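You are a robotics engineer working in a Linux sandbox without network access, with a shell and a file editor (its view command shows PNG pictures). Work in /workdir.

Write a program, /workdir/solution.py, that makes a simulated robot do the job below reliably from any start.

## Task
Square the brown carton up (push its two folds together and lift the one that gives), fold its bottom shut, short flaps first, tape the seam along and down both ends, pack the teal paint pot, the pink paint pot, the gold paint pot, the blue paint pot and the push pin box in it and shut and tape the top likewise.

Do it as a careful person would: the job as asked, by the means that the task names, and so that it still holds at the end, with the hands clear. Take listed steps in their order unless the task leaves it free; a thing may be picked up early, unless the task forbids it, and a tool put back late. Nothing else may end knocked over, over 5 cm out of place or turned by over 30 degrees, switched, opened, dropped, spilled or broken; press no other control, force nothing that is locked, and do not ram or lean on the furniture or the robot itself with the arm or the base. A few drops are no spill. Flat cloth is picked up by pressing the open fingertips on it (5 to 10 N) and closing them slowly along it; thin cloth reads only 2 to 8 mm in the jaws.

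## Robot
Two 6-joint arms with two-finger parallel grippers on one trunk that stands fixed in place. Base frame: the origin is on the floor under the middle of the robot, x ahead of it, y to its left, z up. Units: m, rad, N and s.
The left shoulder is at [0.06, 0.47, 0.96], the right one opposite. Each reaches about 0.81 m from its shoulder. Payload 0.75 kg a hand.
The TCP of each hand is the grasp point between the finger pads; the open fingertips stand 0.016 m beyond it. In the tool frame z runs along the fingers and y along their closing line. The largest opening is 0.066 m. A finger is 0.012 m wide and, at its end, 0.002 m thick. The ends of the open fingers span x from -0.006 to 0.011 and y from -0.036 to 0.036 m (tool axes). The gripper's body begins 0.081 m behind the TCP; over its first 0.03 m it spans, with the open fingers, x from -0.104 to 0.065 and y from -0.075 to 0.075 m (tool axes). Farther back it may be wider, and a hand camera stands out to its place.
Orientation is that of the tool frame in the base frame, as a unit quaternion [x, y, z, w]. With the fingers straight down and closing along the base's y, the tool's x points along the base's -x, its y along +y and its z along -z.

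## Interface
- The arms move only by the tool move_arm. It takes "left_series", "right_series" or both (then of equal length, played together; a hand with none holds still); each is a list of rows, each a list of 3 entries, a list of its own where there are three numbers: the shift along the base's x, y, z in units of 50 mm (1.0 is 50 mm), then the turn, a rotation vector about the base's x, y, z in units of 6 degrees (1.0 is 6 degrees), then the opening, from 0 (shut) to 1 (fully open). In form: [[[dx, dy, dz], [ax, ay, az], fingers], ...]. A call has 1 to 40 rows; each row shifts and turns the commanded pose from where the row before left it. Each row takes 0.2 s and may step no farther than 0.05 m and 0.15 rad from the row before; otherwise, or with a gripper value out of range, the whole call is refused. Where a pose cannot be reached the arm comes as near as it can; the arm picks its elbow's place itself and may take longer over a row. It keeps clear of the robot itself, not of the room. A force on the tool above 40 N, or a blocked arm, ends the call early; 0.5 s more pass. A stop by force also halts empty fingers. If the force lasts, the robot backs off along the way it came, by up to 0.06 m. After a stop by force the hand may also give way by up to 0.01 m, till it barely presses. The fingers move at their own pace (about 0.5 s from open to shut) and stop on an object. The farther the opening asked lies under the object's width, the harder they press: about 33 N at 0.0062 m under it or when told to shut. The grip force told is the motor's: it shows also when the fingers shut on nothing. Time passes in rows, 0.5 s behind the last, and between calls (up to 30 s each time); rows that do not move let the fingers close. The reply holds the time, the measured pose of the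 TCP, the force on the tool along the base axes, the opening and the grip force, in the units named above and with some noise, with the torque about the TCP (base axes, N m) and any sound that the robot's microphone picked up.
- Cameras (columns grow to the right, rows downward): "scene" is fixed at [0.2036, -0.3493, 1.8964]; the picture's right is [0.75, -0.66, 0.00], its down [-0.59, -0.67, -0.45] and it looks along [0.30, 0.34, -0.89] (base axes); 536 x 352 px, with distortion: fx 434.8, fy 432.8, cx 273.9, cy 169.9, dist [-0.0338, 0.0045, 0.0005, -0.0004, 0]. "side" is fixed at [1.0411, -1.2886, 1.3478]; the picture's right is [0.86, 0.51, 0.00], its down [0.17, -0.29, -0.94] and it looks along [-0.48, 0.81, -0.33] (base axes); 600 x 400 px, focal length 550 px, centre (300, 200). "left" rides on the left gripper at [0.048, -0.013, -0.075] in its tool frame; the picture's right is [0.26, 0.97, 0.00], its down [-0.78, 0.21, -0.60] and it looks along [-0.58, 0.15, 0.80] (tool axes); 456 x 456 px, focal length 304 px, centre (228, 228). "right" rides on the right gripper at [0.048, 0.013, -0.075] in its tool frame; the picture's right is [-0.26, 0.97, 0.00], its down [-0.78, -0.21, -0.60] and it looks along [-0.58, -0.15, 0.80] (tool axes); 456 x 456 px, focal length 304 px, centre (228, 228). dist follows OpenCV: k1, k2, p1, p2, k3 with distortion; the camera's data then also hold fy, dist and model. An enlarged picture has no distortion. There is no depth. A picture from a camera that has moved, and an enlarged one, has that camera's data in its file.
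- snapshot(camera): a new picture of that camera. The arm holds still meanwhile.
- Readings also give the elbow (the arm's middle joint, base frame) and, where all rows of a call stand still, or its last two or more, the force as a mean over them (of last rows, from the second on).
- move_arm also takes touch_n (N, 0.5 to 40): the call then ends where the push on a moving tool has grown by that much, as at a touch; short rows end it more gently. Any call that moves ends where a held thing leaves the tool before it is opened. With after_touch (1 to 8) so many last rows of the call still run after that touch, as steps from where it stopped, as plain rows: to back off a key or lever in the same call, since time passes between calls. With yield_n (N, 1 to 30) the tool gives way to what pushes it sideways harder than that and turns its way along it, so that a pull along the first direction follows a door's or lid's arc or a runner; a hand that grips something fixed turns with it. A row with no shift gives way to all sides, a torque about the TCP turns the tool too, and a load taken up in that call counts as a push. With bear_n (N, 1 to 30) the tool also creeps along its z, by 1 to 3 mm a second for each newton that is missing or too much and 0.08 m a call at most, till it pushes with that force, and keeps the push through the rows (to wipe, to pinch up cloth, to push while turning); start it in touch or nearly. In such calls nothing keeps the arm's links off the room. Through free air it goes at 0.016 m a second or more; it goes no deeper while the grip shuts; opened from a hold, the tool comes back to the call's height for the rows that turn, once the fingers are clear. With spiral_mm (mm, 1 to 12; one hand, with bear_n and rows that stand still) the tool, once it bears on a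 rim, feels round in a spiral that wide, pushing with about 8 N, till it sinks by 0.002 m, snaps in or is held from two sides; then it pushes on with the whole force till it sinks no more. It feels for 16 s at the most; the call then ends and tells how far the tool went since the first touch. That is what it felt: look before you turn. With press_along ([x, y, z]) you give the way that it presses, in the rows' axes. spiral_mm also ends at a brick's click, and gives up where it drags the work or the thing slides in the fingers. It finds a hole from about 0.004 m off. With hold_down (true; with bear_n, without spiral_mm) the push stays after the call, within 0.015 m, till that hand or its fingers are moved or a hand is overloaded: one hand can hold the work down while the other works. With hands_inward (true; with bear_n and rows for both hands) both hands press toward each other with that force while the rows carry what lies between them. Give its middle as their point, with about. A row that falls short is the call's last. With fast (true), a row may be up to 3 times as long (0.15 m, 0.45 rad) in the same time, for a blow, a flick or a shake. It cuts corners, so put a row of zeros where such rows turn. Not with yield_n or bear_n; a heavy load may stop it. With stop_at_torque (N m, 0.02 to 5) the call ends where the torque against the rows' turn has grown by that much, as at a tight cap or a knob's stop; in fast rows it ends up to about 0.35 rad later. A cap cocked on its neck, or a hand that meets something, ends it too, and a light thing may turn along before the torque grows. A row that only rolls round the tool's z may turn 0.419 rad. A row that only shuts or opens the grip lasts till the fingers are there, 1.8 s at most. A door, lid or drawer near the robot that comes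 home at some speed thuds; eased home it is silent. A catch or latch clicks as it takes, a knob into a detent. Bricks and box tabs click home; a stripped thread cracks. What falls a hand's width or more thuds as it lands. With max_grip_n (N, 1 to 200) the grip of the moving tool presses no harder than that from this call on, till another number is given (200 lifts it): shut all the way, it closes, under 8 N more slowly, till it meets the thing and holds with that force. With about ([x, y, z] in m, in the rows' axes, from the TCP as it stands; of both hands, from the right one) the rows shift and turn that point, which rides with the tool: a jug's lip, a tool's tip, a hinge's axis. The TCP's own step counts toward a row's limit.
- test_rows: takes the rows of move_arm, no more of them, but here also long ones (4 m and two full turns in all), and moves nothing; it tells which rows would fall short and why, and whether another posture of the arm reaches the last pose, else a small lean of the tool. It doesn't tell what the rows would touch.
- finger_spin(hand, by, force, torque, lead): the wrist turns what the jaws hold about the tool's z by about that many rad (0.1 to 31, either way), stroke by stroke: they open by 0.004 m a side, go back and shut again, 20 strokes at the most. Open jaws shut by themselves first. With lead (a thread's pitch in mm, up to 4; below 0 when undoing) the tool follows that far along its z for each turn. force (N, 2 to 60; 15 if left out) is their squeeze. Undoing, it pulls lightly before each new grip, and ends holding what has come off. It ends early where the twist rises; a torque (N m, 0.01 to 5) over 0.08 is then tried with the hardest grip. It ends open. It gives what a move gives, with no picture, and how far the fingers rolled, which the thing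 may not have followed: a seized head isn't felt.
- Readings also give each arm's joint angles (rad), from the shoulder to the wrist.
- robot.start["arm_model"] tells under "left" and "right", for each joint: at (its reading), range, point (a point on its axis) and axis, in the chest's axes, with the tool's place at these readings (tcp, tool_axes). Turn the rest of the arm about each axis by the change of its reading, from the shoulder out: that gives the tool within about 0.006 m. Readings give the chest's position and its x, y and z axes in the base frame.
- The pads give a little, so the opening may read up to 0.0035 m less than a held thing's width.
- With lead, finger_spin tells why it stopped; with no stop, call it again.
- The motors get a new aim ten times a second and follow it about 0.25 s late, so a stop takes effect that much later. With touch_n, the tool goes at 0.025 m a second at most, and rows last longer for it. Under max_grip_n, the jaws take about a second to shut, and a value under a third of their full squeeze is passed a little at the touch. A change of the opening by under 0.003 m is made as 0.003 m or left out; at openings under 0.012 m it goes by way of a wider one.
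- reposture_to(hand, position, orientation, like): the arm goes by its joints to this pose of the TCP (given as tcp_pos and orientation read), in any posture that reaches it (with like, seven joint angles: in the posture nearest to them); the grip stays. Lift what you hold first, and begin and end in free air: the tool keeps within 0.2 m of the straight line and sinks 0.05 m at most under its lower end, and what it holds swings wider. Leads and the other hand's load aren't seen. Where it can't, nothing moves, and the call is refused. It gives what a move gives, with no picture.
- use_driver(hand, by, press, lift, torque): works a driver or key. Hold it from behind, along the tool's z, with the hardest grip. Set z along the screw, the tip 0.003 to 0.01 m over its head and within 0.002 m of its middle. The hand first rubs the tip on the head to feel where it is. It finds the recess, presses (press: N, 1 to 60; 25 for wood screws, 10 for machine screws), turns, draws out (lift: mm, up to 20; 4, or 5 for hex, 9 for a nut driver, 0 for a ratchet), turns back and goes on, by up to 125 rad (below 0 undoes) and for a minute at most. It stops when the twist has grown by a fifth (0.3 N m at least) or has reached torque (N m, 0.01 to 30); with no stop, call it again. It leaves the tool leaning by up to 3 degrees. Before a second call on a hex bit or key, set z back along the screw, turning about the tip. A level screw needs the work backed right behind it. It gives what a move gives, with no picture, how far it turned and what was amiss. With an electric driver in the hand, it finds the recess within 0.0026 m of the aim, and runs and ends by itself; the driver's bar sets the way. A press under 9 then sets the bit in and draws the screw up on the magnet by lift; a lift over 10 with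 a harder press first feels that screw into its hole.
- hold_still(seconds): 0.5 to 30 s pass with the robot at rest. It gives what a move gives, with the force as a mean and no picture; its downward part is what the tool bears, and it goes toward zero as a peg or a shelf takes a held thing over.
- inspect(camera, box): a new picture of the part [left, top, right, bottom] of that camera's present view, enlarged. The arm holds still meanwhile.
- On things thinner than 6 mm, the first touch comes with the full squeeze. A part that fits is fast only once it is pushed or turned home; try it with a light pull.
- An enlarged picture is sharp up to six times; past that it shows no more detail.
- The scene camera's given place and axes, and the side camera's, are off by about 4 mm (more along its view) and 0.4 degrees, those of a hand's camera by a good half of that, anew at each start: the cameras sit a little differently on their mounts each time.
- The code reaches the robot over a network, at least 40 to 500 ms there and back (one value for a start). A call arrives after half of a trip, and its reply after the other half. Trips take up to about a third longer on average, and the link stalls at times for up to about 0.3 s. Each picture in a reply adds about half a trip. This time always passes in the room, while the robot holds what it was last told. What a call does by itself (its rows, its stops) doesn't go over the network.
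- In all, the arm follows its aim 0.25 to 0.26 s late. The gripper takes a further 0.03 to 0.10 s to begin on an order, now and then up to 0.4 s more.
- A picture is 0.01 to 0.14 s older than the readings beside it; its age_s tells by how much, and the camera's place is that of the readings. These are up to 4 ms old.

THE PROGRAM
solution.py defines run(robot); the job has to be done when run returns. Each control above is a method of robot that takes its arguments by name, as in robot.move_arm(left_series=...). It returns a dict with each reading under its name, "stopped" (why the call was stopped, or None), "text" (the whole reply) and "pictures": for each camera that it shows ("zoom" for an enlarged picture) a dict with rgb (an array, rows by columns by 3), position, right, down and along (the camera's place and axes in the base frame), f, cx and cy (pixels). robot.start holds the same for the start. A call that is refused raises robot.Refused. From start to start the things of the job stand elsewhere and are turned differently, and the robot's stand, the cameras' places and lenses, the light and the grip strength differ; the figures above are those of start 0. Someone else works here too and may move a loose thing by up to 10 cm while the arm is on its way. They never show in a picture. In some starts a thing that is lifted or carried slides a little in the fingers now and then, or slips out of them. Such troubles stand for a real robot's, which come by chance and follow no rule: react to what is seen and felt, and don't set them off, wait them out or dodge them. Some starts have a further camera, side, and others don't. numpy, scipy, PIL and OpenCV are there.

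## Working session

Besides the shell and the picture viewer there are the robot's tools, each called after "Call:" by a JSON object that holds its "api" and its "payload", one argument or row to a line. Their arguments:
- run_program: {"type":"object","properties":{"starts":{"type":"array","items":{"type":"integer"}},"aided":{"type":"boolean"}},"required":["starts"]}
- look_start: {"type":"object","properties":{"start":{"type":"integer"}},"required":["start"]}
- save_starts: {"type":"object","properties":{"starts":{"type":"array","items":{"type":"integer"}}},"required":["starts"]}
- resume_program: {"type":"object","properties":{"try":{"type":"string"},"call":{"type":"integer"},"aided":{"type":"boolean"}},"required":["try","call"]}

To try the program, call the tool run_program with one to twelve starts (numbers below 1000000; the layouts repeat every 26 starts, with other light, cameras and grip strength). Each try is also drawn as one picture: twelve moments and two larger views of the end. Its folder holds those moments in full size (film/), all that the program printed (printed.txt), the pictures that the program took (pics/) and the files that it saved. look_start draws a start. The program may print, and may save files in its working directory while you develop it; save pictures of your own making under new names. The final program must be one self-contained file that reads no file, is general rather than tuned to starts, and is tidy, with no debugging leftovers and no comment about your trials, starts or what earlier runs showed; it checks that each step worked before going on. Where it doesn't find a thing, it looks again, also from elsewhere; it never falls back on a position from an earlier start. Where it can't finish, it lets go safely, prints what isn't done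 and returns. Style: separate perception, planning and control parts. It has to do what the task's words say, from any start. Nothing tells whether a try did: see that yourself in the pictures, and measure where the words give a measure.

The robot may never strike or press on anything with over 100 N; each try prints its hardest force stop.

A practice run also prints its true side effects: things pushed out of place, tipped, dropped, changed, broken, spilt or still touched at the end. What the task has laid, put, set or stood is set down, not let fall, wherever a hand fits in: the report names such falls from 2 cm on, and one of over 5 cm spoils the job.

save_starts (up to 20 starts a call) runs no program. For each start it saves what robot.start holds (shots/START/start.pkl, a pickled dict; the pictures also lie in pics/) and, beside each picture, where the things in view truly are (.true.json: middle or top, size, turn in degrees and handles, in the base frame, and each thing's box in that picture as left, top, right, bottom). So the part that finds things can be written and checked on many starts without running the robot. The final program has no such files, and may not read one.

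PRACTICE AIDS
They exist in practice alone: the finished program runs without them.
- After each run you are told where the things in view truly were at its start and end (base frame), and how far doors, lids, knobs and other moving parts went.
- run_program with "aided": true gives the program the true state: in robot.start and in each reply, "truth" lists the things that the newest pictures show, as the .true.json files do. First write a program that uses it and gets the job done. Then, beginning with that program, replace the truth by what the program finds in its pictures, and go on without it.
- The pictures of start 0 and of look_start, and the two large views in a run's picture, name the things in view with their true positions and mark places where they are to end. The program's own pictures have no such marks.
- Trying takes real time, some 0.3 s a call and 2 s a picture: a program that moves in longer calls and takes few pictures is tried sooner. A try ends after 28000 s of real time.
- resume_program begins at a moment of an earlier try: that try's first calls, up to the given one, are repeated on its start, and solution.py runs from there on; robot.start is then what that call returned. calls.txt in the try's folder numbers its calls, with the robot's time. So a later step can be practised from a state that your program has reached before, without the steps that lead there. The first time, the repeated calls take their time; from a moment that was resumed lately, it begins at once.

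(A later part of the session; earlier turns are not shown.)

```bash
cd /workdir && cat src/a_geometry.py src/b_things.py src/c_vision.py
```

```text
import contextlib
import copy
import itertools
import math
from math import radians as rad

import cv2
import numpy as np
from scipy.spatial.transform import Rotation

# ======================================================================================
# Geometry
# ======================================================================================

EX, EY, UP = np.eye(3)
HANDS = ("left", "right")


class Trouble(Exception):
    """A step did not work, or cannot be done."""


class NoWay(Trouble):
    """No way was found for a hand."""


def vec(*numbers):
    return np.array(numbers, float)


def degrees(*span):
    return np.radians(np.arange(*span))


def unit(v):
    return np.asarray(v, float) / np.linalg.norm(v)


def level(v):
    """The horizontal part of a vector."""
    return vec(v[0], v[1], 0.0)


def heading(azimuth):
    return vec(math.cos(azimuth), math.sin(azimuth), 0)


def wrap(angle):
    return (angle + np.pi) % (2 * np.pi) - np.pi


def turn(rotvec):
    """Rotation matrix of a rotation vector."""
    return cv2.Rodrigues(np.asarray(rotvec, float))[0]


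def rotvec_of(matrix):
    return Rotation.from_matrix(matrix).as_rotvec()


def turn_about(axis, angles):
    """Rotation matrices about the x, y or z axis (0, 1, 2) for an array of angles."""
    angles = np.asarray(angles, float)
    i, j = (axis + 1) % 3, (axis + 2) % 3
    out = np.zeros(angles.shape + (3, 3))
    out[..., axis, axis] = 1
    out[..., i, i] = out[..., j, j] = np.cos(angles)
    out[..., j, i] = np.sin(angles)
    out[..., i, j] = -np.sin(angles)
    return out


def tool_axes(fingers, closing):
    """Tool orientation with the fingers along one way, closing as nearly as can be along another."""
    z = unit(fingers)
    y = unit(closing - z * (closing @ z))
    return np.column_stack([np.cross(y, z), y, z])


class Pose:
    """A position p and an orientation R. `a @ b` chains poses, `a(points)` maps points."""

    def __init__(self, p=(0, 0, 0), R=np.eye(3)):
        self.p, self.R = np.array(p, float), np.array(R, float)

    @staticmethod
    def on_level(x, y, z, yaw):
        return Pose((x, y, z), turn_about(2, yaw))

    @property
    def yaw(self):
        return math.atan2(self.R[1, 0], self.R[0, 0])

    def __matmul__(self, other):
        return Pose(self(other.p), self.R @ other.R)

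    def __call__(self, points):
        return np.asarray(points, float) @ self.R.T + self.p

    def inverse(self):
        return Pose(-self.R.T @ self.p, self.R.T)

    def shifted(self, by):
        return Pose(self.p + by, self.R)

    def turned(self, rotvec, about=None):
        about = self.p if about is None else about
        R = turn(rotvec)
        return Pose(about + R @ (self.p - about), R @ self.R)

    def gap_to(self, other):
        """The shift and the rotation vector that lead from this pose to the other, as six numbers."""
        return np.r_[other.p - self.p, rotvec_of(other.R @ self.R.T)]

    def moved(self, gap):
        return Pose(self.p + gap[:3], turn(gap[3:]) @ self.R)


class Box:
    """A cuboid, or the drum round its z axis: the pose of its middle, its half sizes and its colour's name."""

    def __init__(self, name, pose, half, colour=None, drum=False):
        self.name, self.pose, self.half, self.colour, self.drum = name, pose, np.array(half, float), colour, drum

    @staticmethod
    def between(name, frame, low, high, colour=None, drum=False):
        low, high = np.array(low, float), np.array(high, float)
        return Box(name, Pose(frame((low + high) / 2), frame.R), np.abs(high - low) / 2, colour, drum)


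class Boxes:
    """Many cuboids, for distances and lines of sight."""

    def __init__(self, boxes):
        self.list = list(boxes)
        self.p = np.array([b.pose.p for b in self.list]).reshape(-1, 3)
        self.R = np.array([b.pose.R for b in self.list]).reshape(-1, 3, 3)
        self.half = np.array([b.half for b in self.list]).reshape(-1, 3)
        self.drum = np.array([b.drum for b in self.list], bool)

    def local(self, points):
        """The points in each box's own frame: (..., boxes, 3)."""
        flat = points.reshape(-1, 3) @ self.R.transpose(1, 0, 2).reshape(3, -1)
        return flat.reshape(points.shape[:-1] + (-1, 3)) - np.einsum("bi,bij->bj", self.p, self.R)

    def distance(self, points):
        """Signed distance from each point to each box: (..., boxes)."""
        over = np.abs(self.local(points))
        over[..., self.drum, 0] = np.hypot(over[..., self.drum, 0], over[..., self.drum, 1])
        over[..., self.drum, 1] = -1
        over -= self.half
        outside = np.maximum(over, 0)
        return np.sqrt(np.einsum("...i,...i", outside, outside)) + np.minimum(over.max(-1), 0)

    def pierced(self, eye, points):
        """Where each line from the eye through a point enters each box, as a share of the way (inf: nowhere)."""
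        start = self.local(eye)
        way = self.local(points) - start
        way[np.abs(way) < 1e-9] = 1e-9
        a, b = (-self.half - start) / way, (self.half - start) / way
        enter, leave = np.minimum(a, b), np.maximum(a, b)
        from_axis, flat = start[self.drum, :2], way[..., self.drum, :2]
        middle = -(from_axis * flat).sum(-1) / (flat ** 2).sum(-1)
        spare = self.half[self.drum, 0] ** 2 - ((from_axis + middle[..., None] * flat) ** 2).sum(-1)
        chord = np.sqrt(np.maximum(spare, 0) / (flat ** 2).sum(-1))
        enter[..., self.drum, :2], leave[..., self.drum, :2] = (middle - chord)[..., None], (middle + chord)[..., None]
        enter, leave = enter.max(-1), leave.min(-1)
        return np.where((enter < leave) & (leave > 0), enter, np.inf)


# ======================================================================================
# The robot's build
# ======================================================================================

SHOULDER = {"left": vec(0.06, 0.47, 0.96), "right": vec(0.06, -0.47, 0.96)}
UPPER_ARM, FOREARM, HAND_LENGTH = vec(0.06, 0, 0.30), 0.30, 0.20
JOINT_AXES = (2, 1, 1, 2, 1, 2)
SAFE_LOW, SAFE_HIGH = vec(-2.0, -1.5, 0.42, -3.0, 0.25, -3.02), vec(2.0, 1.17, 2.75, 3.0, 2.15, 3.02)
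FULL_OPENING = 0.066
FINGERTIP = 0.015
DECK = Box.between("deck", Pose(), (-0.35, -0.8, 0.75), (0.18, 0.8, 0.833))


def finger_balls(opening):
    """Balls (x, y, z, radius) in the tool frame that fill the two fingers."""
    balls = []
    for depth in (0.003, 0.012, 0.024, 0.038, 0.054, 0.070, 0.086):
        radius = min(max(0.002, 0.001 + 0.21 * depth), 0.015)
        across = min(0.006 + 0.34 * depth, 0.030) - radius
        for side, x in itertools.product((-1, 1), (-across, 0, across)):
            balls.append((x + 0.002, side * (opening / 2 + radius * 0.8), FINGERTIP - depth, radius))
    return np.array(balls)


FINGER_BALLS = len(finger_balls(0))
PALM_BALLS = np.array(
    [(x, y, -0.093, 0.016) for x in (-0.022, 0.016) for y in np.linspace(-0.062, 0.062, 6)]
    + [(0, 0, -0.128, 0.038), (0, 0, -0.165, 0.036), (0, 0, -0.2, 0.04), (0.048, 0, -0.087, 0.02)]
    + [(-0.088, y, z, 0.026) for y in (-0.007, 0.007) for z in (-0.114, -0.128)] + [(-0.05, 0, -0.14, 0.024)])
FOREARM_BALLS = np.array([(0, 0, 0.05 * (i + 1), r) for i, r in enumerate((0.05, 0.035, 0.035, 0.046, 0.048))])
UPPER_ARM_BALLS = np.array([(0, 0, z, 0.045) for z in (0.08, 0.15, 0.22, 0.29)] + [(0.06, 0, 0.3, 0.065)])
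NO_LOAD = np.zeros((0, 4))


def joint_margin(q):
    """How far the joints keep inside their range, and from the stretched arm and the straight wrist."""
    return np.minimum(q - SAFE_LOW, SAFE_HIGH - q).min(-1)


class Linkage:
    """One arm's geometry. `error` holds how far its joints' zeros (6), its shoulder (3) and its camera (6) are off."""

    DOUBT = np.r_[0.012, 0.008, 0.008, 0.04, 0.025, 0.04, [0.004] * 3, [0.0025] * 3, [0.004] * 3]

    def __init__(self, hand, error=np.zeros(15)):
        self.zero, self.shoulder, self.camera_error = error[:6], SHOULDER[hand] + error[6:9], error[9:]

    def chain(self, q):
        """For joint readings (..., 6): the orientation behind each joint, and the elbow, the wrist and the TCP."""
        q = q + self.zero
        frames = list(itertools.accumulate((turn_about(a, q[..., i]) for i, a in enumerate(JOINT_AXES)), np.matmul))
        elbow = self.shoulder + frames[1] @ UPPER_ARM
        wrist = elbow + frames[2][..., 2] * FOREARM
        return frames, elbow, wrist, wrist + frames[5][..., 2] * HAND_LENGTH

    def pose(self, q):
        frames, _, _, tcp = self.chain(q)
        return Pose(tcp, frames[5])

    def joints(self, poses):
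        """Joint readings (n, 6) for poses, elbow up and wrist bent the usual way; NaN where out of reach."""
        R = np.array([pose.R for pose in poses])
        x, y, z = (np.array([pose.p for pose in poses]) - R[..., 2] * HAND_LENGTH - self.shoulder).T
        upper, crank = math.hypot(UPPER_ARM[0], UPPER_ARM[2]), math.atan2(UPPER_ARM[0], UPPER_ARM[2])
        cosine = (x * x + y * y + z * z - upper ** 2 - FOREARM ** 2) / (2 * upper * FOREARM)
        bend = np.arccos(np.where(np.abs(cosine) <= 1, cosine, np.nan))
        waist = np.arctan2(y, x)
        lift = np.arctan2(np.hypot(x, y), z) - np.arctan2(FOREARM * np.sin(bend), upper + FOREARM * cosine)
        M = np.swapaxes(turn_about(2, waist) @ turn_about(1, lift + bend), -1, -2) @ R
        return wrap(np.column_stack([waist, lift - crank, bend + crank, np.arctan2(M[:, 1, 2], M[:, 0, 2]),
                                     np.arccos(np.clip(M[:, 2, 2], -1, 1)), np.arctan2(M[:, 2, 1], -M[:, 2, 0])]) - self.zero)

    def track(self, poses):
        """Joint readings along a row of poses, or None where the arm cannot follow it in one sweep."""
        q = self.joints(poses)
        return q if joint_margin(q).min() >= 0 and np.abs(np.diff(q, axis=0)).max(initial=0) < 2.5 else None

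    def balls(self, q, opening, load=NO_LOAD):
        """Middles (..., n, 3) and radii (n) of balls that fill the fingers, a load, the palm and the arm, in order."""
        frames, elbow, _, tcp = self.chain(q)
        parts = [(np.vstack([finger_balls(opening), load, PALM_BALLS]), frames[5], tcp),
                 (FOREARM_BALLS, frames[2], elbow), (UPPER_ARM_BALLS, frames[1], self.shoulder)]
        middles = [balls[:, :3] @ np.swapaxes(R, -1, -2) + origin[..., None, :] for balls, R, origin in parts]
        return np.concatenate(middles, -2), np.concatenate([balls[:, 3] for balls, _, _ in parts])

    def torques(self, q, force, place=None, joints=6):
        """The torques about the first so many joints of a force that acts at a place, or at the TCP."""
        frames, elbow, wrist, tcp = self.chain(q)
        levers = (tcp if place is None else place) - np.array([self.shoulder, self.shoulder, elbow, wrist, wrist, wrist])
        axes = np.array([frame[:, axis] for frame, axis in zip(frames, JOINT_AXES)])
        return (axes * np.cross(levers, force)).sum(1) * (np.arange(6) < joints)

    def sag(self, q):
        """How far the soft joints give under the arm's own weight."""
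        _, elbow, wrist, tcp = self.chain(q)
        weights = ((7.8, 0.7 * elbow + 0.3 * self.shoulder, 2), (7.2, 0.37 * elbow + 0.63 * wrist, 3),
                   (6.4, 0.55 * wrist + 0.45 * tcp, 5))
        return sum(self.torques(q, -UP * newtons, *where) for newtons, *where in weights) * (0, 0.0029, 0.0029, 0.017, 0.009, 0)


# ======================================================================================
# The things of the job
# ======================================================================================

USUAL_TABLE = 0.74                  # a first guess of the table's height
BOARD = 0.0034                      # thickness of the card
HALF_LENGTH, HALF_WIDTH = 0.105, 0.075
LONG_HINGE, SHORT_HINGE = 0.048, 0.044
FLAP, SLOT = 0.076, 0.003
WALLS = ("front", "right", "back", "left")
LONG_WALLS, SHORT_WALLS = ("front", "back"), ("left", "right")
BOTTOM, TOP = 1, -1

POTS = ("teal paint pot", "pink paint pot", "gold paint pot", "blue paint pot")
PINS, GUN, LEAFLET, CARTON = "push pin box", "tape gun", "leaflet", "carton"
ITEMS = POTS + (PINS,)
GUN_MIDDLE, ROLLER, ROLLER_RADIUS = 0.029, vec(0.1415, -0.0505, 0), 0.012
LEAN = Pose(R=turn_about(1, 0.49))


def drum(x, y, radius, low, high, colour=None):
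    return Box.between(None, Pose(), (x - radius, y - radius, low), (x + radius, y + radius, high), colour, True)


def cuboid(low, high, colour=None, frame=Pose()):
    return Box.between(None, frame, low, high, colour)


SHAPES = {name: [drum(0, 0, 0.0255, 0.027, 0.0395, name.split()[0]), drum(0, 0, 0.024, 0, 0.027)] for name in POTS}
SHAPES[PINS] = [cuboid((-0.025, -0.0375, 0), (0.025, 0.0375, 0.034), "purple")]
SHAPES[GUN] = [cuboid((-0.1515, -0.030, -0.016), (-0.0226, -0.008, 0.016), "red"), cuboid((-0.04, -0.028, -0.025), (-0.023, -0.01, -0.016), "red"),
               drum(0.0373, 0.0102, 0.0525, -0.024, 0.024, "tape"), drum(0.0373, 0.0102, 0.034, 0.0238, 0.0252, "hub"),
               cuboid((0.02, -0.0003, -0.024), (0.102, 0.0003, 0.024), "tape", Pose.on_level(0.0839, 0.0344, 0, rad(-62.5))),
               drum(*ROLLER[:2], ROLLER_RADIUS, -0.024, 0.024, "tape"), cuboid((0.134, -0.05, -0.025), (0.152, -0.037, 0.0255)),
               cuboid((-0.04, -0.042, -GUN_MIDDLE), (0.14, 0.005, -0.025))]
SHAPES[LEAFLET] = [cuboid((0, -0.21, 0), (0.002, 0.21, 0.1), "print", LEAN),
                   cuboid((0, -0.21, 0.1), (0.002, 0.21, 0.304), None, LEAN),
                   cuboid((0.004, -0.21, 0), (0.06, 0.21, 0.25), None, LEAN), cuboid((0.1, -0.21, 0), (0.193, 0.21, 0.17))]


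def fits_in(name, opening):
    """Whether a gripper's opening is that at which it holds a thing."""
    return 0.016 < opening < 0.028 if name == GUN else 0.042 < opening < 0.056


class Thing:
    """A loose thing of one of the known shapes."""

    def __init__(self, name, pose):
        self.name, self.pose = name, pose

    def changed(self, pose):
        return Thing(self.name, pose)

    def slid(self, x, y, angle):
        return self.changed(self.pose.moved(vec(x, y, 0, 0, 0, angle)))

    def slips(self, shift, angle):
        """The ways, as rows of six numbers, in which its pose may be off if it has slid and turned on the table."""
        return np.diag([shift, shift, 0, 0, 0, angle])[[0, 1] if self.name in POTS else [0, 1, 5]]

    def slips_in(self, tool, shift, swivel, rock=0.03):
        """The like for a thing between the fingers, which swivels about their closing line and rocks across it."""
        shifts = [np.r_[axis * by, 0, 0, 0] for axis, by in zip(tool.R.T, (shift, shift / 2, shift))]
        return np.array(shifts + [np.r_[np.cross(axis, self.pose.p - tool.p), axis] * by for axis, by in zip(tool.R.T, (rock, swivel, rock))])

    def boxes(self):
        return [Box(self.name, self.pose @ part.pose, part.half, part.colour, part.drum) for part in SHAPES[self.name]]


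class Carton(Thing):
    """Four walls and eight flaps. Its frame lies in its middle, x along the long walls, z from top to bottom.
< truncated lines 343-344 >
...s angle is 0 in line with its wall
    and a right angle when shut. Flaps are named (wall, end), the end being BOTTOM or TOP.
    """

    def __init__(self, pose, corner, flaps=None):
        super().__init__(CARTON, pose)
        self.corner = corner
        self.flaps = dict(flaps or {(wall, end): 0.0 for wall in WALLS for end in (-1, 1)})

    def changed(self, pose=None, corner=None, flaps=None):
        """Lying, it keeps its front wall on the table when its corner changes."""
        pose, corner = pose or self.pose, self.corner if corner is None else corner
        if abs(pose.R[2, 2]) < 0.5:
            pose = pose @ Pose((heading(corner) - heading(self.corner)) * HALF_WIDTH)
        return Carton(pose, corner, {**self.flaps, **(flaps or {})})

    @property
    def upper_end(self):
        return BOTTOM if self.pose.R[2, 2] > 0 else TOP

    @property
    def floor(self):
        """A level frame on the inner bottom flaps of the upright carton."""
        return Pose.on_level(*self.pose((0, 0, SHORT_HINGE - BOARD / 2)), self.pose.yaw)

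    def holds(self, thing):
        return np.all(np.abs(self.pose.inverse()(thing.pose.p)[:2]) < (HALF_LENGTH - 0.01, HALF_WIDTH - 0.01))

    def wall_frame(self, wall):
        """In the middle of a wall's inner face: x along it, y inward, z toward the bottom."""
        slant = heading(self.corner)
        middle, yaw = {"front": (-slant * HALF_WIDTH, 0), "back": (slant * HALF_WIDTH, np.pi),
                           "right": (EX * HALF_LENGTH, self.corner),
                           "left": (-EX * HALF_LENGTH, self.corner + np.pi)}[wall]
        return self.pose @ Pose.on_level(*middle, yaw)

    def flap_frame(self, wall, end, angle=None):
        """In the middle of a flap's hinge: x along the hinge, y toward its inner face, `end` * z along the flap."""
        angle = self.flaps[wall, end] if angle is None else angle
        hinge = LONG_HINGE if wall in LONG_WALLS else SHORT_HINGE
        return self.wall_frame(wall) @ Pose((0, -BOARD / 2, end * hinge), turn_about(0, -end * angle))

    def boxes(self):
        out = []
        for wall in WALLS:
            half, hinge = (HALF_LENGTH, LONG_HINGE) if wall in LONG_WALLS else (HALF_WIDTH, SHORT_HINGE)
            out.append(Box.between(wall, self.wall_frame(wall), (-half, -BOARD, -hinge), (half, 0, hinge), "card"))
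            for end in (-1, 1):
                out.append(Box.between((wall, end), self.flap_frame(wall, end), (SLOT - half, -BOARD / 2, 0),
                                       (half - SLOT, BOARD / 2, end * FLAP), "card"))
        return out


def sprung_back(angle):
    """The angle that a crease keeps after it was bent so far."""
    return math.copysign(0.65 * max(abs(angle) - rad(11), 0), angle)


def flat_carton(x, y, yaw, table, corner=rad(2)):
    """The carton lying on its front wall, whose middle is at x, y; yaw is the way from its left to its right fold."""
    front = Pose.on_level(x, y, table + BOARD, yaw) @ Pose(R=turn_about(0, np.pi / 2))
    return Carton(front @ Pose(heading(corner) * HALF_WIDTH), corner)


def as_delivered(name, table):
    """A thing in the state in which it awaits the robot, put at the origin."""
    if name == CARTON:
        return flat_carton(0, 0, rad(-90), table)
    return Thing(name, Pose((0, 0, table + GUN_MIDDLE * (name == GUN))))


def standing_carton(x, y, yaw, table, corner=np.pi / 2):
    """The carton standing bottom up on its open top flaps."""
    return Carton(Pose.on_level(x, y, table + LONG_HINGE + FLAP, yaw), corner)


def upright_carton(x, y, yaw, table):
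    """The carton standing on its shut bottom."""
    pose = Pose.on_level(x, y, table + LONG_HINGE + BOARD / 2, yaw) @ Pose(R=turn_about(0, np.pi))
    return Carton(pose, np.pi / 2, {(wall, end): np.pi / 2 * (end == BOTTOM) for wall in WALLS for end in (BOTTOM, TOP)})


# ======================================================================================
# Perception: pictures, and fitting models to their edges
# ======================================================================================

TABLE_RGB = vec(0.505, 0.563, 0.636)
DARK = 0.13                         # darker pixels tell nothing
COLOURS = {  # hue, how far it may stray, least and most saturation, least brightness
    "card": (33, 14, 0.24, 0.85, 0.10), "tape": (29, 12, 0.53, 1.0, 0.15), "red": (2, 12, 0.40, 1.0, 0.18),
    "hub": (3, 12, 0.42, 1.0, 0.18), "teal": (183, 16, 0.45, 1.0, 0.25), "pink": (330, 20, 0.33, 1.0, 0.30),
    "gold": (47, 13, 0.50, 1.0, 0.35), "blue": (214, 14, 0.47, 1.0, 0.25), "purple": (275, 38, 0.14, 1.0, 0.12),
    "table": (213, 25, 0.11, 0.42, 0.15), "print": (35, 30, 0.0, 0.9, 0.15), "paper": (0, 200, -1, 0.11, 0.3)}


def likeness(rgb, colour):
    """How much pixels (RGB, 0 to 1) look like a named colour, from 0 to 1."""
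    hue, stray, palest, deepest, darkest = COLOURS[colour]
    hsv = cv2.cvtColor(np.float32(rgb).reshape(-1, 1, 3), cv2.COLOR_RGB2HSV).reshape(rgb.shape)
    off = np.abs((hsv[..., 0] - hue + 180) % 360 - 180)
    margins = ((stray - off) / 6, (hsv[..., 1] - palest) / 0.08, (deepest - hsv[..., 1]) / 0.08 + (deepest == 1),
               (hsv[..., 2] - darkest) / 0.05)
    like = np.clip(np.minimum.reduce(margins) + 0.5, 0, 1)
    return np.maximum(like, likeness(rgb, "paper")) if colour == "print" else like


class View:
    """A picture with its camera (x right, y down, z ahead), and the balls of the robot that hide parts of it.

    `wobble` tells how far the camera may be turned from the pose that is given.
    """

    def __init__(self, picture, pose, hiding=(np.zeros((0, 3)), np.zeros(0)), gain=1.0, wobble=0.0):
        self.rgb = cv2.GaussianBlur(np.float32(picture["rgb"] / 255 * gain), (0, 0), 0.8)
        self.pose, self.hiding, self.wobble = pose, hiding, wobble
        self.focal, self.centre = picture["f"], vec(picture["cx"], picture["cy"]) - 0.5
        self.size = vec(*self.rgb.shape[1::-1])

    def project(self, points, pose=None):
        """Pixel places and depths."""
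        local = (pose or self.pose).inverse()(points)
        return self.centre + self.focal * local[..., :2] / np.maximum(local[..., 2:], 1e-4), local[..., 2]

    def rays(self, pixels, pose=None):
        flat = (np.asarray(pixels, float) - self.centre) / self.focal
        return np.concatenate([flat, np.ones_like(flat[..., :1])], -1) @ (pose or self.pose).R.T

    def at_height(self, pixels, z):
        rays = self.rays(pixels)
        return self.pose.p + rays * (z - self.pose.p[2]) / rays[..., 2:]

    def colours_at(self, pixels):
        grid = np.float32(pixels).reshape(-1, pixels.shape[-2], 2)
        return cv2.remap(self.rgb, grid, None, cv2.INTER_LINEAR).reshape(pixels.shape[:-1] + (3,))

    def shows(self, points, pose=None, border=3):
        """Which points lie in the picture and are not hidden by the robot."""
        pixels, depth = self.project(points, pose)
        seen = (depth > 0.02) & np.all((pixels > border) & (pixels < self.size - 1 - border), -1)
        way, balls = self.rays(pixels) * depth[..., None], self.hiding[0] - self.pose.p
        length = np.linalg.norm(way, axis=-1, keepdims=True)
        along = (way / length) @ balls.T
        aside = (balls ** 2).sum(-1) - along ** 2
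        return seen & ~np.any((along > 0) & (along < length) & (aside < self.hiding[1] ** 2), -1)


def prism_edges(corners):
    """The edges of a prism of half height 1 over a polygon: their ends and the normals of the faces beside them."""
    following = np.roll(corners, -1, 0)
    sides = np.c_[following[:, 1] - corners[:, 1], corners[:, 0] - following[:, 0], np.zeros(len(corners))]
    edges = []
    for a, b, side, before in zip(corners, following, sides, np.roll(sides, 1, 0)):
        edges += [((*a, z), (*b, z), side, UP * z) for z in (-1, 1)] + [((*a, -1), (*a, 1), side, before)]
    return np.array(edges, float).transpose(1, 0, 2)


CUBOID_EDGES = prism_edges(np.array([(1, 1), (-1, 1), (-1, -1), (1, -1)]))
DRUM_EDGES = prism_edges(np.array([(math.cos(a), math.sin(a)) for a in np.arange(32) * np.pi / 16]))


class Outline:
    """Points on the visible outlines of coloured boxes, each with the way out of its box in the picture."""

    def __init__(self, view, camera, boxes, spacing=9.0):
        found = [self.of_box(view, camera, box, spacing) + (i,) for i, box in enumerate(boxes.list) if box.colour]
        local, along = (np.vstack([f[k] for f in found]) for k in (0, 1))
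        index = np.concatenate([np.full(len(f[0]), f[2]) for f in found])
        points = np.einsum("nij,nj->ni", boxes.R[index], local) + boxes.p[index]
        outward = np.cross(along, points - camera.p)
        outward *= np.sign(np.einsum("ni,ni->n", outward, points - boxes.p[index]))[:, None]
        normal = (outward @ camera.R)[:, :2]
        normal /= np.linalg.norm(normal, axis=1, keepdims=True) + 1e-12
        pixels, depth = view.project(points, camera)
        hidden = boxes.pierced(camera.p, points)
        hidden[np.arange(len(index)), index] = np.inf
        keep = view.shows(points, camera) & ((1 - hidden.min(1)) * depth < 0.001)
        beyond = boxes.pierced(camera.p, camera.p + view.rays(pixels + 2.5 * normal, camera) * depth[:, None])
        behind, step = beyond.argmin(1), (beyond.min(1) - 1) * depth
        colours = np.array([box.colour or "" for box in boxes.list])
        inner = np.isfinite(step) & (colours[behind] == colours[index])
        faces = np.einsum("bij,bj->bi", boxes.R, np.eye(3)[boxes.half.argmin(1)])
        flush = np.abs(np.einsum("ni,ni->n", faces[behind], faces[index])) > 0.9
        keep &= ~(inner & flush & (step < 0.012))
        keep &= view.colours_at(pixels + 3 * normal).max(-1) > DARK
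        self.local, self.index, self.normal, self.inner = local[keep], index[keep], normal[keep], inner[keep]
        self.pixels, self.depth, self.colour = pixels[keep], depth[keep], colours[index[keep]]

    @staticmethod
    def of_box(view, camera, box, spacing):
        a, b, one, other = DRUM_EDGES if box.drum else CUBOID_EDGES
        eye = box.pose.inverse()(camera.p) / box.half
        rim = (((eye - a) * one).sum(1) > 0) != (((eye - a) * other).sum(1) > 0)
        a, b = a[rim] * box.half, b[rim] * box.half
        step = max(spacing * np.linalg.norm(box.pose.p - camera.p) / view.focal, 0.003)
        counts = np.maximum(np.round(np.linalg.norm(b - a, axis=1) / step).astype(int), int(box.drum))
        edge = np.repeat(np.arange(len(a)), counts)
        share = (np.arange(len(edge)) - np.repeat(np.cumsum(counts) - counts, counts) + 0.5) / counts[edge]
        return a[edge] + (b - a)[edge] * share[:, None], (b - a)[edge] @ box.pose.R.T

    def points(self, boxes):
        return np.einsum("nij,nj->ni", boxes.R[self.index], self.local) + boxes.p[self.index]

    def search(self, view, reach):
        """The likeliest edge within `reach` pixels of each point: how far outward it lies, and how clear it is."""
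        offsets = np.arange(-math.ceil(reach.max()) - 4, math.ceil(reach.max()) + 5)
        along = self.normal[:, ::-1] * (-1, 1)
        line = self.pixels[:, None] + offsets[:, None] * self.normal[:, None]
        profile = sum(view.colours_at(line + k * along[:, None]) for k in (-2, 0, 2)) / 3
        like = np.zeros(profile.shape[:2])
        for colour in set(self.colour):
            like[self.colour == colour] = likeness(profile[self.colour == colour], colour)
        change = np.linalg.norm(profile[:, 2:] - profile[:, :-2], axis=-1)[:, 2:-2]
        inside, outside = like[:, :-6], like[:, 6:]
        brightness = profile.max(-1)
        fits = np.where(self.inner[:, None], inside * outside, inside * (1 - outside) * (brightness[:, 6:] > DARK))
        clear = fits * np.minimum(change / (0.25 * brightness[:, 3:-3] + 0.02), 1 + change)
        offsets = offsets[3:-3]
        inside_picture = np.all((line[:, 3:-3] > 3) & (line[:, 3:-3] < view.size - 4), -1)
        peak = (change[:, 1:-1] >= change[:, :-2]) & (change[:, 1:-1] > change[:, 2:]) & inside_picture[:, 1:-1]
        near = np.exp(-(offsets[1:-1] / reach[:, None]) ** 2) * (np.abs(offsets[1:-1]) <= reach[:, None])
        score = peak * clear[:, 1:-1] * near
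        rows, best = np.arange(len(score)), score.argmax(1) + 1
        low, top, high = (change[rows, best + k] for k in (-1, 0, 1))
        shift = np.clip(0.5 * (high - low) / (2 * top - low - high + 1e-9), -0.5, 0.5)
        return offsets[best] + shift, np.minimum(clear[rows, best], 1) * (score.max(1) > 0.05)


class Fit:
    """The numbers of a model that make its outline lie on the edges in some views.

    `model(x)` gives the boxes and the pose of each view's camera; `spread` tells how far each number may be off.
    """

    def __init__(self, views, model, guess, spread, rounds=7):
        guess, spread = np.array(guess, float), np.array(spread, float)
        self.x, doubt = guess.copy(), np.diag(spread ** 2)
        for _ in range(rounds):
            slopes, offsets, clear, widths, grain, inner = self.measure(views, model, spread, doubt)
            self.seen = len(offsets)
            step = np.zeros(len(guess))
            for narrowing in (1.0, 0.6, 0.35, 0.2, 0.12, 0.0):
                scale = np.maximum(widths * narrowing, 0.8 * grain)
                weight = clear * np.where(inner, 0.3, 1) / (1 + ((offsets - slopes @ step) / scale) ** 2) ** 2 / scale ** 2
                self.knowledge = slopes.T @ (slopes * weight[:, None]) / 6
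                step = np.linalg.solve(self.knowledge + np.diag(spread ** -2.0),
                                       slopes.T @ (weight * offsets) / 6 + (guess - self.x) / spread ** 2)
            self.x += step
            self.doubt = np.linalg.inv(self.knowledge + np.diag(spread ** -2.0))
            doubt = doubt * 0.3 + self.doubt
        close = (np.abs(offsets - slopes @ step) < 2 * grain) & (clear > 0.15)
        self.matched = int(close.sum())
        self.share = float(close[~inner].sum() / max((~inner).sum(), 1))

    def measure(self, views, model, spread, doubt):
        boxes, cameras = model(self.x)
        nudged = [model(self.x + nudge) for nudge in np.diag(spread * 1e-3)]
        columns = [(np.zeros((0, len(spread))), *np.zeros((4, 0)), np.zeros(0, bool))]
        for k, view in enumerate(views):
            outline = Outline(view, cameras[k], boxes)
            if not len(outline.index):
                continue
            moved = np.array([view.project(outline.points(b), c[k])[0] - outline.pixels for b, c in nudged])
            slopes = np.einsum("pni,ni->np", moved, outline.normal) / (spread * 1e-3)
            grain = np.clip(0.001 * view.focal / outline.depth, 1, 8)
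            widths = np.clip(np.sqrt(np.einsum("np,pq,nq->n", slopes, doubt, slopes)), 1.5 * grain, 35)
            columns.append((slopes, *outline.search(view, 2 * widths + 1), widths, grain, outline.inner))
        return (np.concatenate(column) for column in zip(*columns))
```

```bash
cd /workdir && cat src/d_finding.py src/e_planning.py
```

```text
# ======================================================================================
# Perception: finding and measuring things
# ======================================================================================

def level_grid(low, high, z, cell):
    x, y = np.meshgrid(*(np.arange(a, b + cell / 2, cell) for a, b in zip(low, high)), indexing="ij")
    return np.stack([x, y, np.full_like(x, z)], -1)


def white_balance(view):
    """The gains that give the table top its true colour in a camera's pictures, if this one shows enough of it."""
    points = level_grid((0.3, -0.5), (0.7, 0.5), USUAL_TABLE, 0.01)
    rgb = view.colours_at(view.project(points)[0])
    hue, saturation, brightness = np.moveaxis(cv2.cvtColor(rgb, cv2.COLOR_RGB2HSV), -1, 0)
    bluish = view.shows(points) & (np.abs(hue - 210) < 40) & (saturation > 0.04) & (saturation < 0.55) & (brightness > 0.25)
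    return TABLE_RGB / np.median(rgb[bluish], 0) if bluish.sum() > 60 else None


def best_match(view, thing, middle, reach, angles):
    """The thing, slid to within reach (x, y) of a middle and turned by one of the angles, that best matches a picture.

    Also gives how well the poorest of its colours matches, from 0 to 1.
    """
    thing = thing.slid(*(middle - thing.pose.p[:2]), 0)
    boxes = Boxes(thing.boxes())
    z = np.mean([box.pose.p[2] + np.abs(box.pose.R[2]) @ box.half / 2 for box in boxes.list if box.colour])
    size = (np.linalg.norm(boxes.p - thing.pose.p, axis=1) + np.linalg.norm(boxes.half, axis=1)).max()
    cell = max(0.003, size / 45)
    edge = cell * math.ceil(size / cell + 6)
    patch, field = (level_grid(middle - half, middle + half, z, cell) for half in (edge, edge + reach))
    rgb = view.colours_at(view.project(field)[0])
    likes = {colour: likeness(rgb, colour) for colour in {box.colour for box in boxes.list} - {None}}
    trials = []
    for angle in angles:
        boxes = Boxes(thing.slid(0, 0, angle).boxes())
        hits = boxes.pierced(view.pose.p, patch)
        anything = np.isfinite(hits.min(-1))
        matches = []
        for colour, like in likes.items():
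            inside = anything & np.array([box.colour == colour for box in boxes.list])[hits.argmin(-1)]
            rim = (cv2.dilate(np.uint8(inside), np.ones((9, 9), np.uint8)) > 0) & ~anything
            stencil = np.float32(inside / max(inside.sum(), 1) - rim / max(rim.sum(), 1))
            matches.append(cv2.matchTemplate(like, stencil, cv2.TM_CCORR))
        total = sum(matches)
        at = np.unravel_index(total.argmax(), total.shape)
        trials.append((total[at], thing.slid(*(cell * vec(*at) - reach), angle), min(float(match[at]) for match in matches)))
    return max(trials, key=lambda trial: trial[0])[1:]


def locate(view, thing, middle, reach, angles):
    """Like best_match; the search is repeated close by, as a thing's look depends on its place."""
    thing, _ = best_match(view, thing, vec(*middle), vec(*reach), angles)
    thing, _ = best_match(view, thing, thing.pose.p[:2], vec(0.06, 0.06), vec(*angles) - angles[len(angles) // 2])
    return best_match(view, thing, thing.pose.p[:2], vec(0.02, 0.02), (0, -0.04, 0.04)[:len(angles)])


def measure(views, thing, around, slips, corner=0.0, flaps=None):
    """Fits a thing to pictures. The last three tell how far its pose, its corner and some of its flaps may be off.

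    Gives the thing and its Fit. The boxes `around` may hide parts of it.
    """
    flaps = flaps or {}
    plain = [Box(box.name, box.pose, box.half, None, box.drum) for box in around]
    parts = [np.ones(len(slips)), [corner] * (corner > 0), list(flaps.values())] + [[view.wobble] * 3 * (view.wobble > 0) for view in views]

    def varied(x):
        shares, bend, folds, *turns = np.split(x, np.cumsum([len(part) for part in parts])[:-1])
        pose = thing.pose.moved(shares @ slips)
        cameras = [view.pose.turned(by) if len(by) else view.pose for view, by in zip(views, turns)]
        if thing.name != CARTON:
            return thing.changed(pose), cameras
        return thing.changed(pose, thing.corner + bend.sum(), {flap: thing.flaps[flap] + by for flap, by in zip(flaps, folds)}), cameras

    def model(x):
        moved, cameras = varied(x)
        return Boxes(moved.boxes() + plain), cameras

    spread = np.concatenate(parts)
    fit = Fit(views, model, np.zeros(len(spread)), spread)
    return varied(fit.x)[0], fit


def bare_table(view, spots):
    """Which of some spots have table top all round them."""
    points = spots[:, None] + level_grid((-0.04, -0.04), (0.04, 0.04), 0, 0.01).reshape(-1, 3)
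    like = likeness(view.colours_at(view.project(points)[0]), "table")
    return (like * view.shows(points)).mean(1) > 0.75


def tape_shown(view, points, across):
    """Which of some points on the carton have tape on both sides: it is redder than the card farther out, or gleams."""
    row = points[:, None] + np.outer(np.add.outer((-0.01, 0.01, -0.045, 0.045), (-0.004, 0, 0.004)), across)
    rgb = view.colours_at(view.project(row)[0]).reshape(-1, 4, 3, 3).mean(2)
    redness, brightness = rgb[..., 0] - rgb[..., 1], rgb.max(-1)
    redder = redness[:, :2] > redness[:, 2:].mean(1, keepdims=True) * 1.25
    gleams = brightness[:, :2] > brightness[:, 2:].max(1, keepdims=True) * 1.15
    return view.shows(row).all(1) & (redder | gleams).all(1)


def calibrate(carton, table, scene, shots):
    """Fits the flat carton, the table's height and the errors of the scene camera and of both arms to pictures.

    Each shot is a hand's view with that hand, its joint readings and the camera's pose in the tool frame.
    """
    front = carton.wall_frame("front")

    def parts(x):
        return flat_carton(*x[:4]), x[3], x[4:10], {"left": Linkage("left", x[10:25]), "right": Linkage("right", x[25:40])}

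    def model(x):
        flat, _, scene_error, linkages = parts(x)
        cameras = [linkages[hand].pose(q) @ mount.moved(linkages[hand].camera_error) for _, hand, q, mount in shots]
        return Boxes(flat.boxes()), [scene.pose.moved(scene_error)] + cameras

    fit = Fit([scene] + [shot[0] for shot in shots], model, np.r_[front.p[:2], front.yaw, table, np.zeros(36)],
              np.r_[0.012, 0.012, 0.03, 0.01, [0.004] * 3, [0.007] * 3, Linkage.DOUBT, Linkage.DOUBT], rounds=11)
    return parts(fit.x), fit


# ======================================================================================
# Planning: where an arm may go
# ======================================================================================

def between(start, end, step=0.02, step_angle=0.1):
    """Poses on the straight way from one pose (left out) to another."""
    gap = start.gap_to(end)
    count = max(1, math.ceil(max(np.linalg.norm(gap[:3]) / step, np.linalg.norm(gap[3:]) / step_angle) - 1e-6))
    return [start.moved(gap * (i + 1) / count) for i in range(count)]


def through(poses, step=0.02, step_angle=0.1):
    """Poses on the straight ways through a row of poses."""
    return [poses[0]] + [p for a, b in zip(poses, poses[1:]) for p in between(a, b, step, step_angle)]


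def ball_gap(one, other):
    """The least distance between two sets of balls (middles, radii); the middles may have leading axes."""
    squares = ((one[0] ** 2).sum(-1)[..., :, None] + (other[0] ** 2).sum(-1)[..., None, :]
               - 2 * one[0] @ np.swapaxes(other[0], -1, -2))
    return (np.sqrt(np.maximum(squares, 0)) - one[1][:, None] - other[1]).min((-1, -2))


class World:
    """What is known of the table and the things on it."""

    def __init__(self):
        self.table, self.things, self.packed = USUAL_TABLE, {}, set()

    def __getitem__(self, name):
        return self.things[name]

    def put(self, thing):
        """Notes where a thing is. What is packed goes along with the carton."""
        for name in self.packed if thing.name == CARTON else ():
            self.things[name] = self[name].changed(thing.pose @ self[CARTON].pose.inverse() @ self[name].pose)
        self.things[thing.name] = thing
        return thing

    def boxes(self, *without):
        table = Box.between("table", Pose(), (0.1, -1, self.table - 0.2), (1.2, 1, self.table))
        return [DECK, table] + [box for name, thing in self.things.items() if name not in without
                                for box in thing.boxes() if box.name not in without]


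class Room:
    """What one arm, with its opening and its load, has to keep clear of.

    The fingers and the load may meet the boxes whose names are in `touching`.
    """

    def __init__(self, linkage, opening, boxes, other_arm=None, load=NO_LOAD, touching=()):
        self.linkage, self.opening, self.load, self.other_arm = linkage, opening, load, other_arm
        self.boxes = Boxes(boxes)
        self.touched = np.array([box.name in touching for box in self.boxes.list], bool)

    def carrying(self, load):
        room = copy.copy(self)
        room.load = load
        return room

    def balls(self, q):
        return self.linkage.balls(q, self.opening, self.load)

    def clearance(self, q):
        """The least gap at each set of joint readings."""
        middles, radii = self.balls(q)
        gaps = self.boxes.distance(middles) - radii[:, None]
        gaps[..., :FINGER_BALLS + len(self.load), self.touched] = np.inf
        least = gaps.min((-1, -2))
        hand, upper = FINGER_BALLS + len(self.load) + len(PALM_BALLS), len(UPPER_ARM_BALLS)
        least = np.minimum(least, ball_gap((middles[..., :hand, :], radii[:hand]), (middles[..., -upper:, :], radii[-upper:])))
        if self.other_arm is not None:
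            least = np.minimum(least, ball_gap((middles, radii), self.other_arm) - 0.005)
        return least


class Route:
    """A search for a clear way between two sets of joint angles."""

    WEIGHT = vec(1.0, 1.0, 0.8, 0.45, 0.45, 0.3)

    def __init__(self, room, start, goal, margin=0.035):
        self.room, self.start, self.goal, self.margin = room, start, goal, margin
        self.ends = [(q, float(room.clearance(q)) - 0.002) for q in (start, goal)]
        self.random = np.random.default_rng(0)

    @staticmethod
    def span(a, b):
        return np.linalg.norm((a - b) * Route.WEIGHT, axis=-1)

    def is_clear(self, a, b):
        """Near the two ends less than the full margin will do, as they may lie close to things."""
        q = np.linspace(a, b, int(self.span(a, b) / 0.035) + 2)
        needed = np.minimum.reduce([np.full(len(q), self.margin)] + [gap + 0.06 * self.span(q, end) for end, gap in self.ends])
        return all(np.all(self.room.clearance(q[k::3]) >= needed[k::3]) for k in range(min(3, len(q))))

    def find(self):
        if self.is_clear(self.start, self.goal):
            return [self.start, self.goal]
        trees = [[(self.start, None)], [(self.goal, None)]]
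        low = np.maximum(np.minimum(self.start, self.goal) - 0.7, SAFE_LOW)
        high = np.minimum(np.maximum(self.start, self.goal) + 0.7, SAFE_HIGH)
        for attempt in range(1500):
            growing, waiting = trees[attempt % 2], trees[1 - attempt % 2]
            if not self.grow(growing, self.random.uniform(low, high), self.random.uniform(0.08, 0.5)):
                continue
            if self.grow(waiting, growing[-1][0], np.inf):
                return self.shortened(self.branch(trees[0])[::-1] + self.branch(trees[1])[1:])
        raise Trouble("no clear way for the arm")

    def grow(self, tree, toward, longest):
        spans = self.span(np.array([q for q, _ in tree]), toward)
        near = int(spans.argmin())
        q = tree[near][0] + (toward - tree[near][0]) * min(1, longest / max(spans[near], 1e-9))
        clear = self.is_clear(tree[near][0], q)
        if clear:
            tree.append((q, near))
        return clear

    @staticmethod
    def branch(tree):
        out, at = [], len(tree) - 1
        while at is not None:
            out.append(tree[at][0])
            at = tree[at][1]
        return out

    def shortened(self, way):
        for _ in range(2):
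            way = [way[0]] + [q for a, b in zip(way, way[1:]) for q in np.linspace(a, b, 4)[1:]]
            short, at = [way[0]], 0
            while at < len(way) - 1:
                at = next((k for k in range(len(way) - 1, at + 1, -1) if self.is_clear(way[at], way[k])), at + 1)
                short.append(way[at])
            way = short[::-1]
        return way


AS_GIVEN = (Pose(),)
EITHER_ROLL = (Pose(-EX * 0.003), Pose(EX * 0.003, turn_about(2, np.pi)))    # the fingertips lie a little off the TCP


def ranked_ways(room, ways, start, least, rolls, count):
    """Of some ways (cost, poses), those that the arm can follow with most room at least cost: (score, poses), best first.

    Each is tried with each roll of the tool; one that begins near the joint readings `start` is preferred.
    """
    ranked = []
    for (cost, poses), roll in itertools.product(sorted(ways, key=lambda way: way[0]), rolls):
        bar = ranked[-1][0] if len(ranked) == count else -np.inf
        if 2 - cost <= bar:
            break
        way = [pose @ roll for pose in poses]
        q = room.linkage.track(way)
        if q is not None:
            q = room.linkage.track(through(way, 0.025, 0.2))
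        if q is None:
            continue
        score = min(joint_margin(q).min() / 0.25, 1) - cost - (0 if start is None else 0.15 * min(Route.span(start, q[0]), 1))
        gap = -np.inf
        if score + min(room.clearance(q[-1:])[0] / 0.02, 1) > bar:
            gap = room.clearance(q).min()
        if gap >= least:
            ranked = sorted(ranked + [(score + min(gap / 0.02, 1), way)], key=lambda entry: -entry[0])[:count]
    return ranked


def best_way(room, ways, start, least=0.003, rolls=EITHER_ROLL):
    return next((way for _, way in ranked_ways(room, ways, start, least, rolls, 1)), None)


def best_pair(rooms, ways, starts, least=0.003, rolls=EITHER_ROLL):
    """Like best_way, for two arms that follow their ways together and have to keep apart."""
    options = [[(score, way, room.balls(room.linkage.joints(way))) for score, way in ranked_ways(room, own, start, least, rolls, 64)]
               for room, own, start in zip(rooms, ways, starts)]
    best, top = None, -np.inf
    for one, other in itertools.product(*options):
        gap = ball_gap(one[2], other[2]).min() if one[0] + other[0] + 1 > top else -np.inf
        if gap > 0.012 and one[0] + other[0] + min(gap / 0.03, 1) > top:
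            best, top = (one[1], other[1]), one[0] + other[0] + min(gap / 0.03, 1)
    return best


def filling(boxes):
    """Balls (x, y, z, radius) that fill boxes."""
    balls = []
    for box in boxes:
        radius = np.clip(box.half.min(), 0.008, 0.014)
        inset = np.maximum(box.half - radius, 0)
        points = np.array(list(itertools.product(*(np.linspace(-h, h, math.ceil(h / radius * 0.9) + 1) for h in inset))))
        if box.drum:
            points[:, :2] /= np.maximum(np.linalg.norm(points[:, :2], axis=1, keepdims=True) / inset[0], 1)
        balls += [(*point, radius) for point in box.pose(points)]
    return np.array(balls)


def viewpoints(room, mount, point, distance, count, lean=0.55, axis=-UP, seed=0):
    """Joint readings, drawn at random, at which a hand's camera has a point well in view."""
    random = np.random.default_rng(seed)
    poses = []
    for _ in range(count):
        aside = random.normal(size=3)
        along = unit(axis + (aside - axis * (aside @ axis)) * lean)
        camera = Pose(point - along * distance * random.uniform(0.88, 1.12), tool_axes(along, random.normal(size=3)) @ turn((-0.33, 0, 0)))
        poses.append(camera @ mount.inverse())
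    q = room.linkage.joints(poses)
    q = q[joint_margin(q) > 0.08]
    return q[room.clearance(q) > 0.04] if len(q) else q


def spread_out(q, count, start):
    """So many of the joint readings, as unlike each other as can be, in a short order from the start."""
    chosen = [q[np.abs(q[:, 3]).argmax()]]
    while len(chosen) < count:
        chosen.append(q[np.min([np.linalg.norm((q - c) * (2, 1, 1, 1, 1, 0.4), axis=1) for c in chosen], 0).argmax()])
    return min(itertools.permutations(chosen), key=lambda order: np.abs(np.diff([start, *order], axis=0)).max(1).sum())
```

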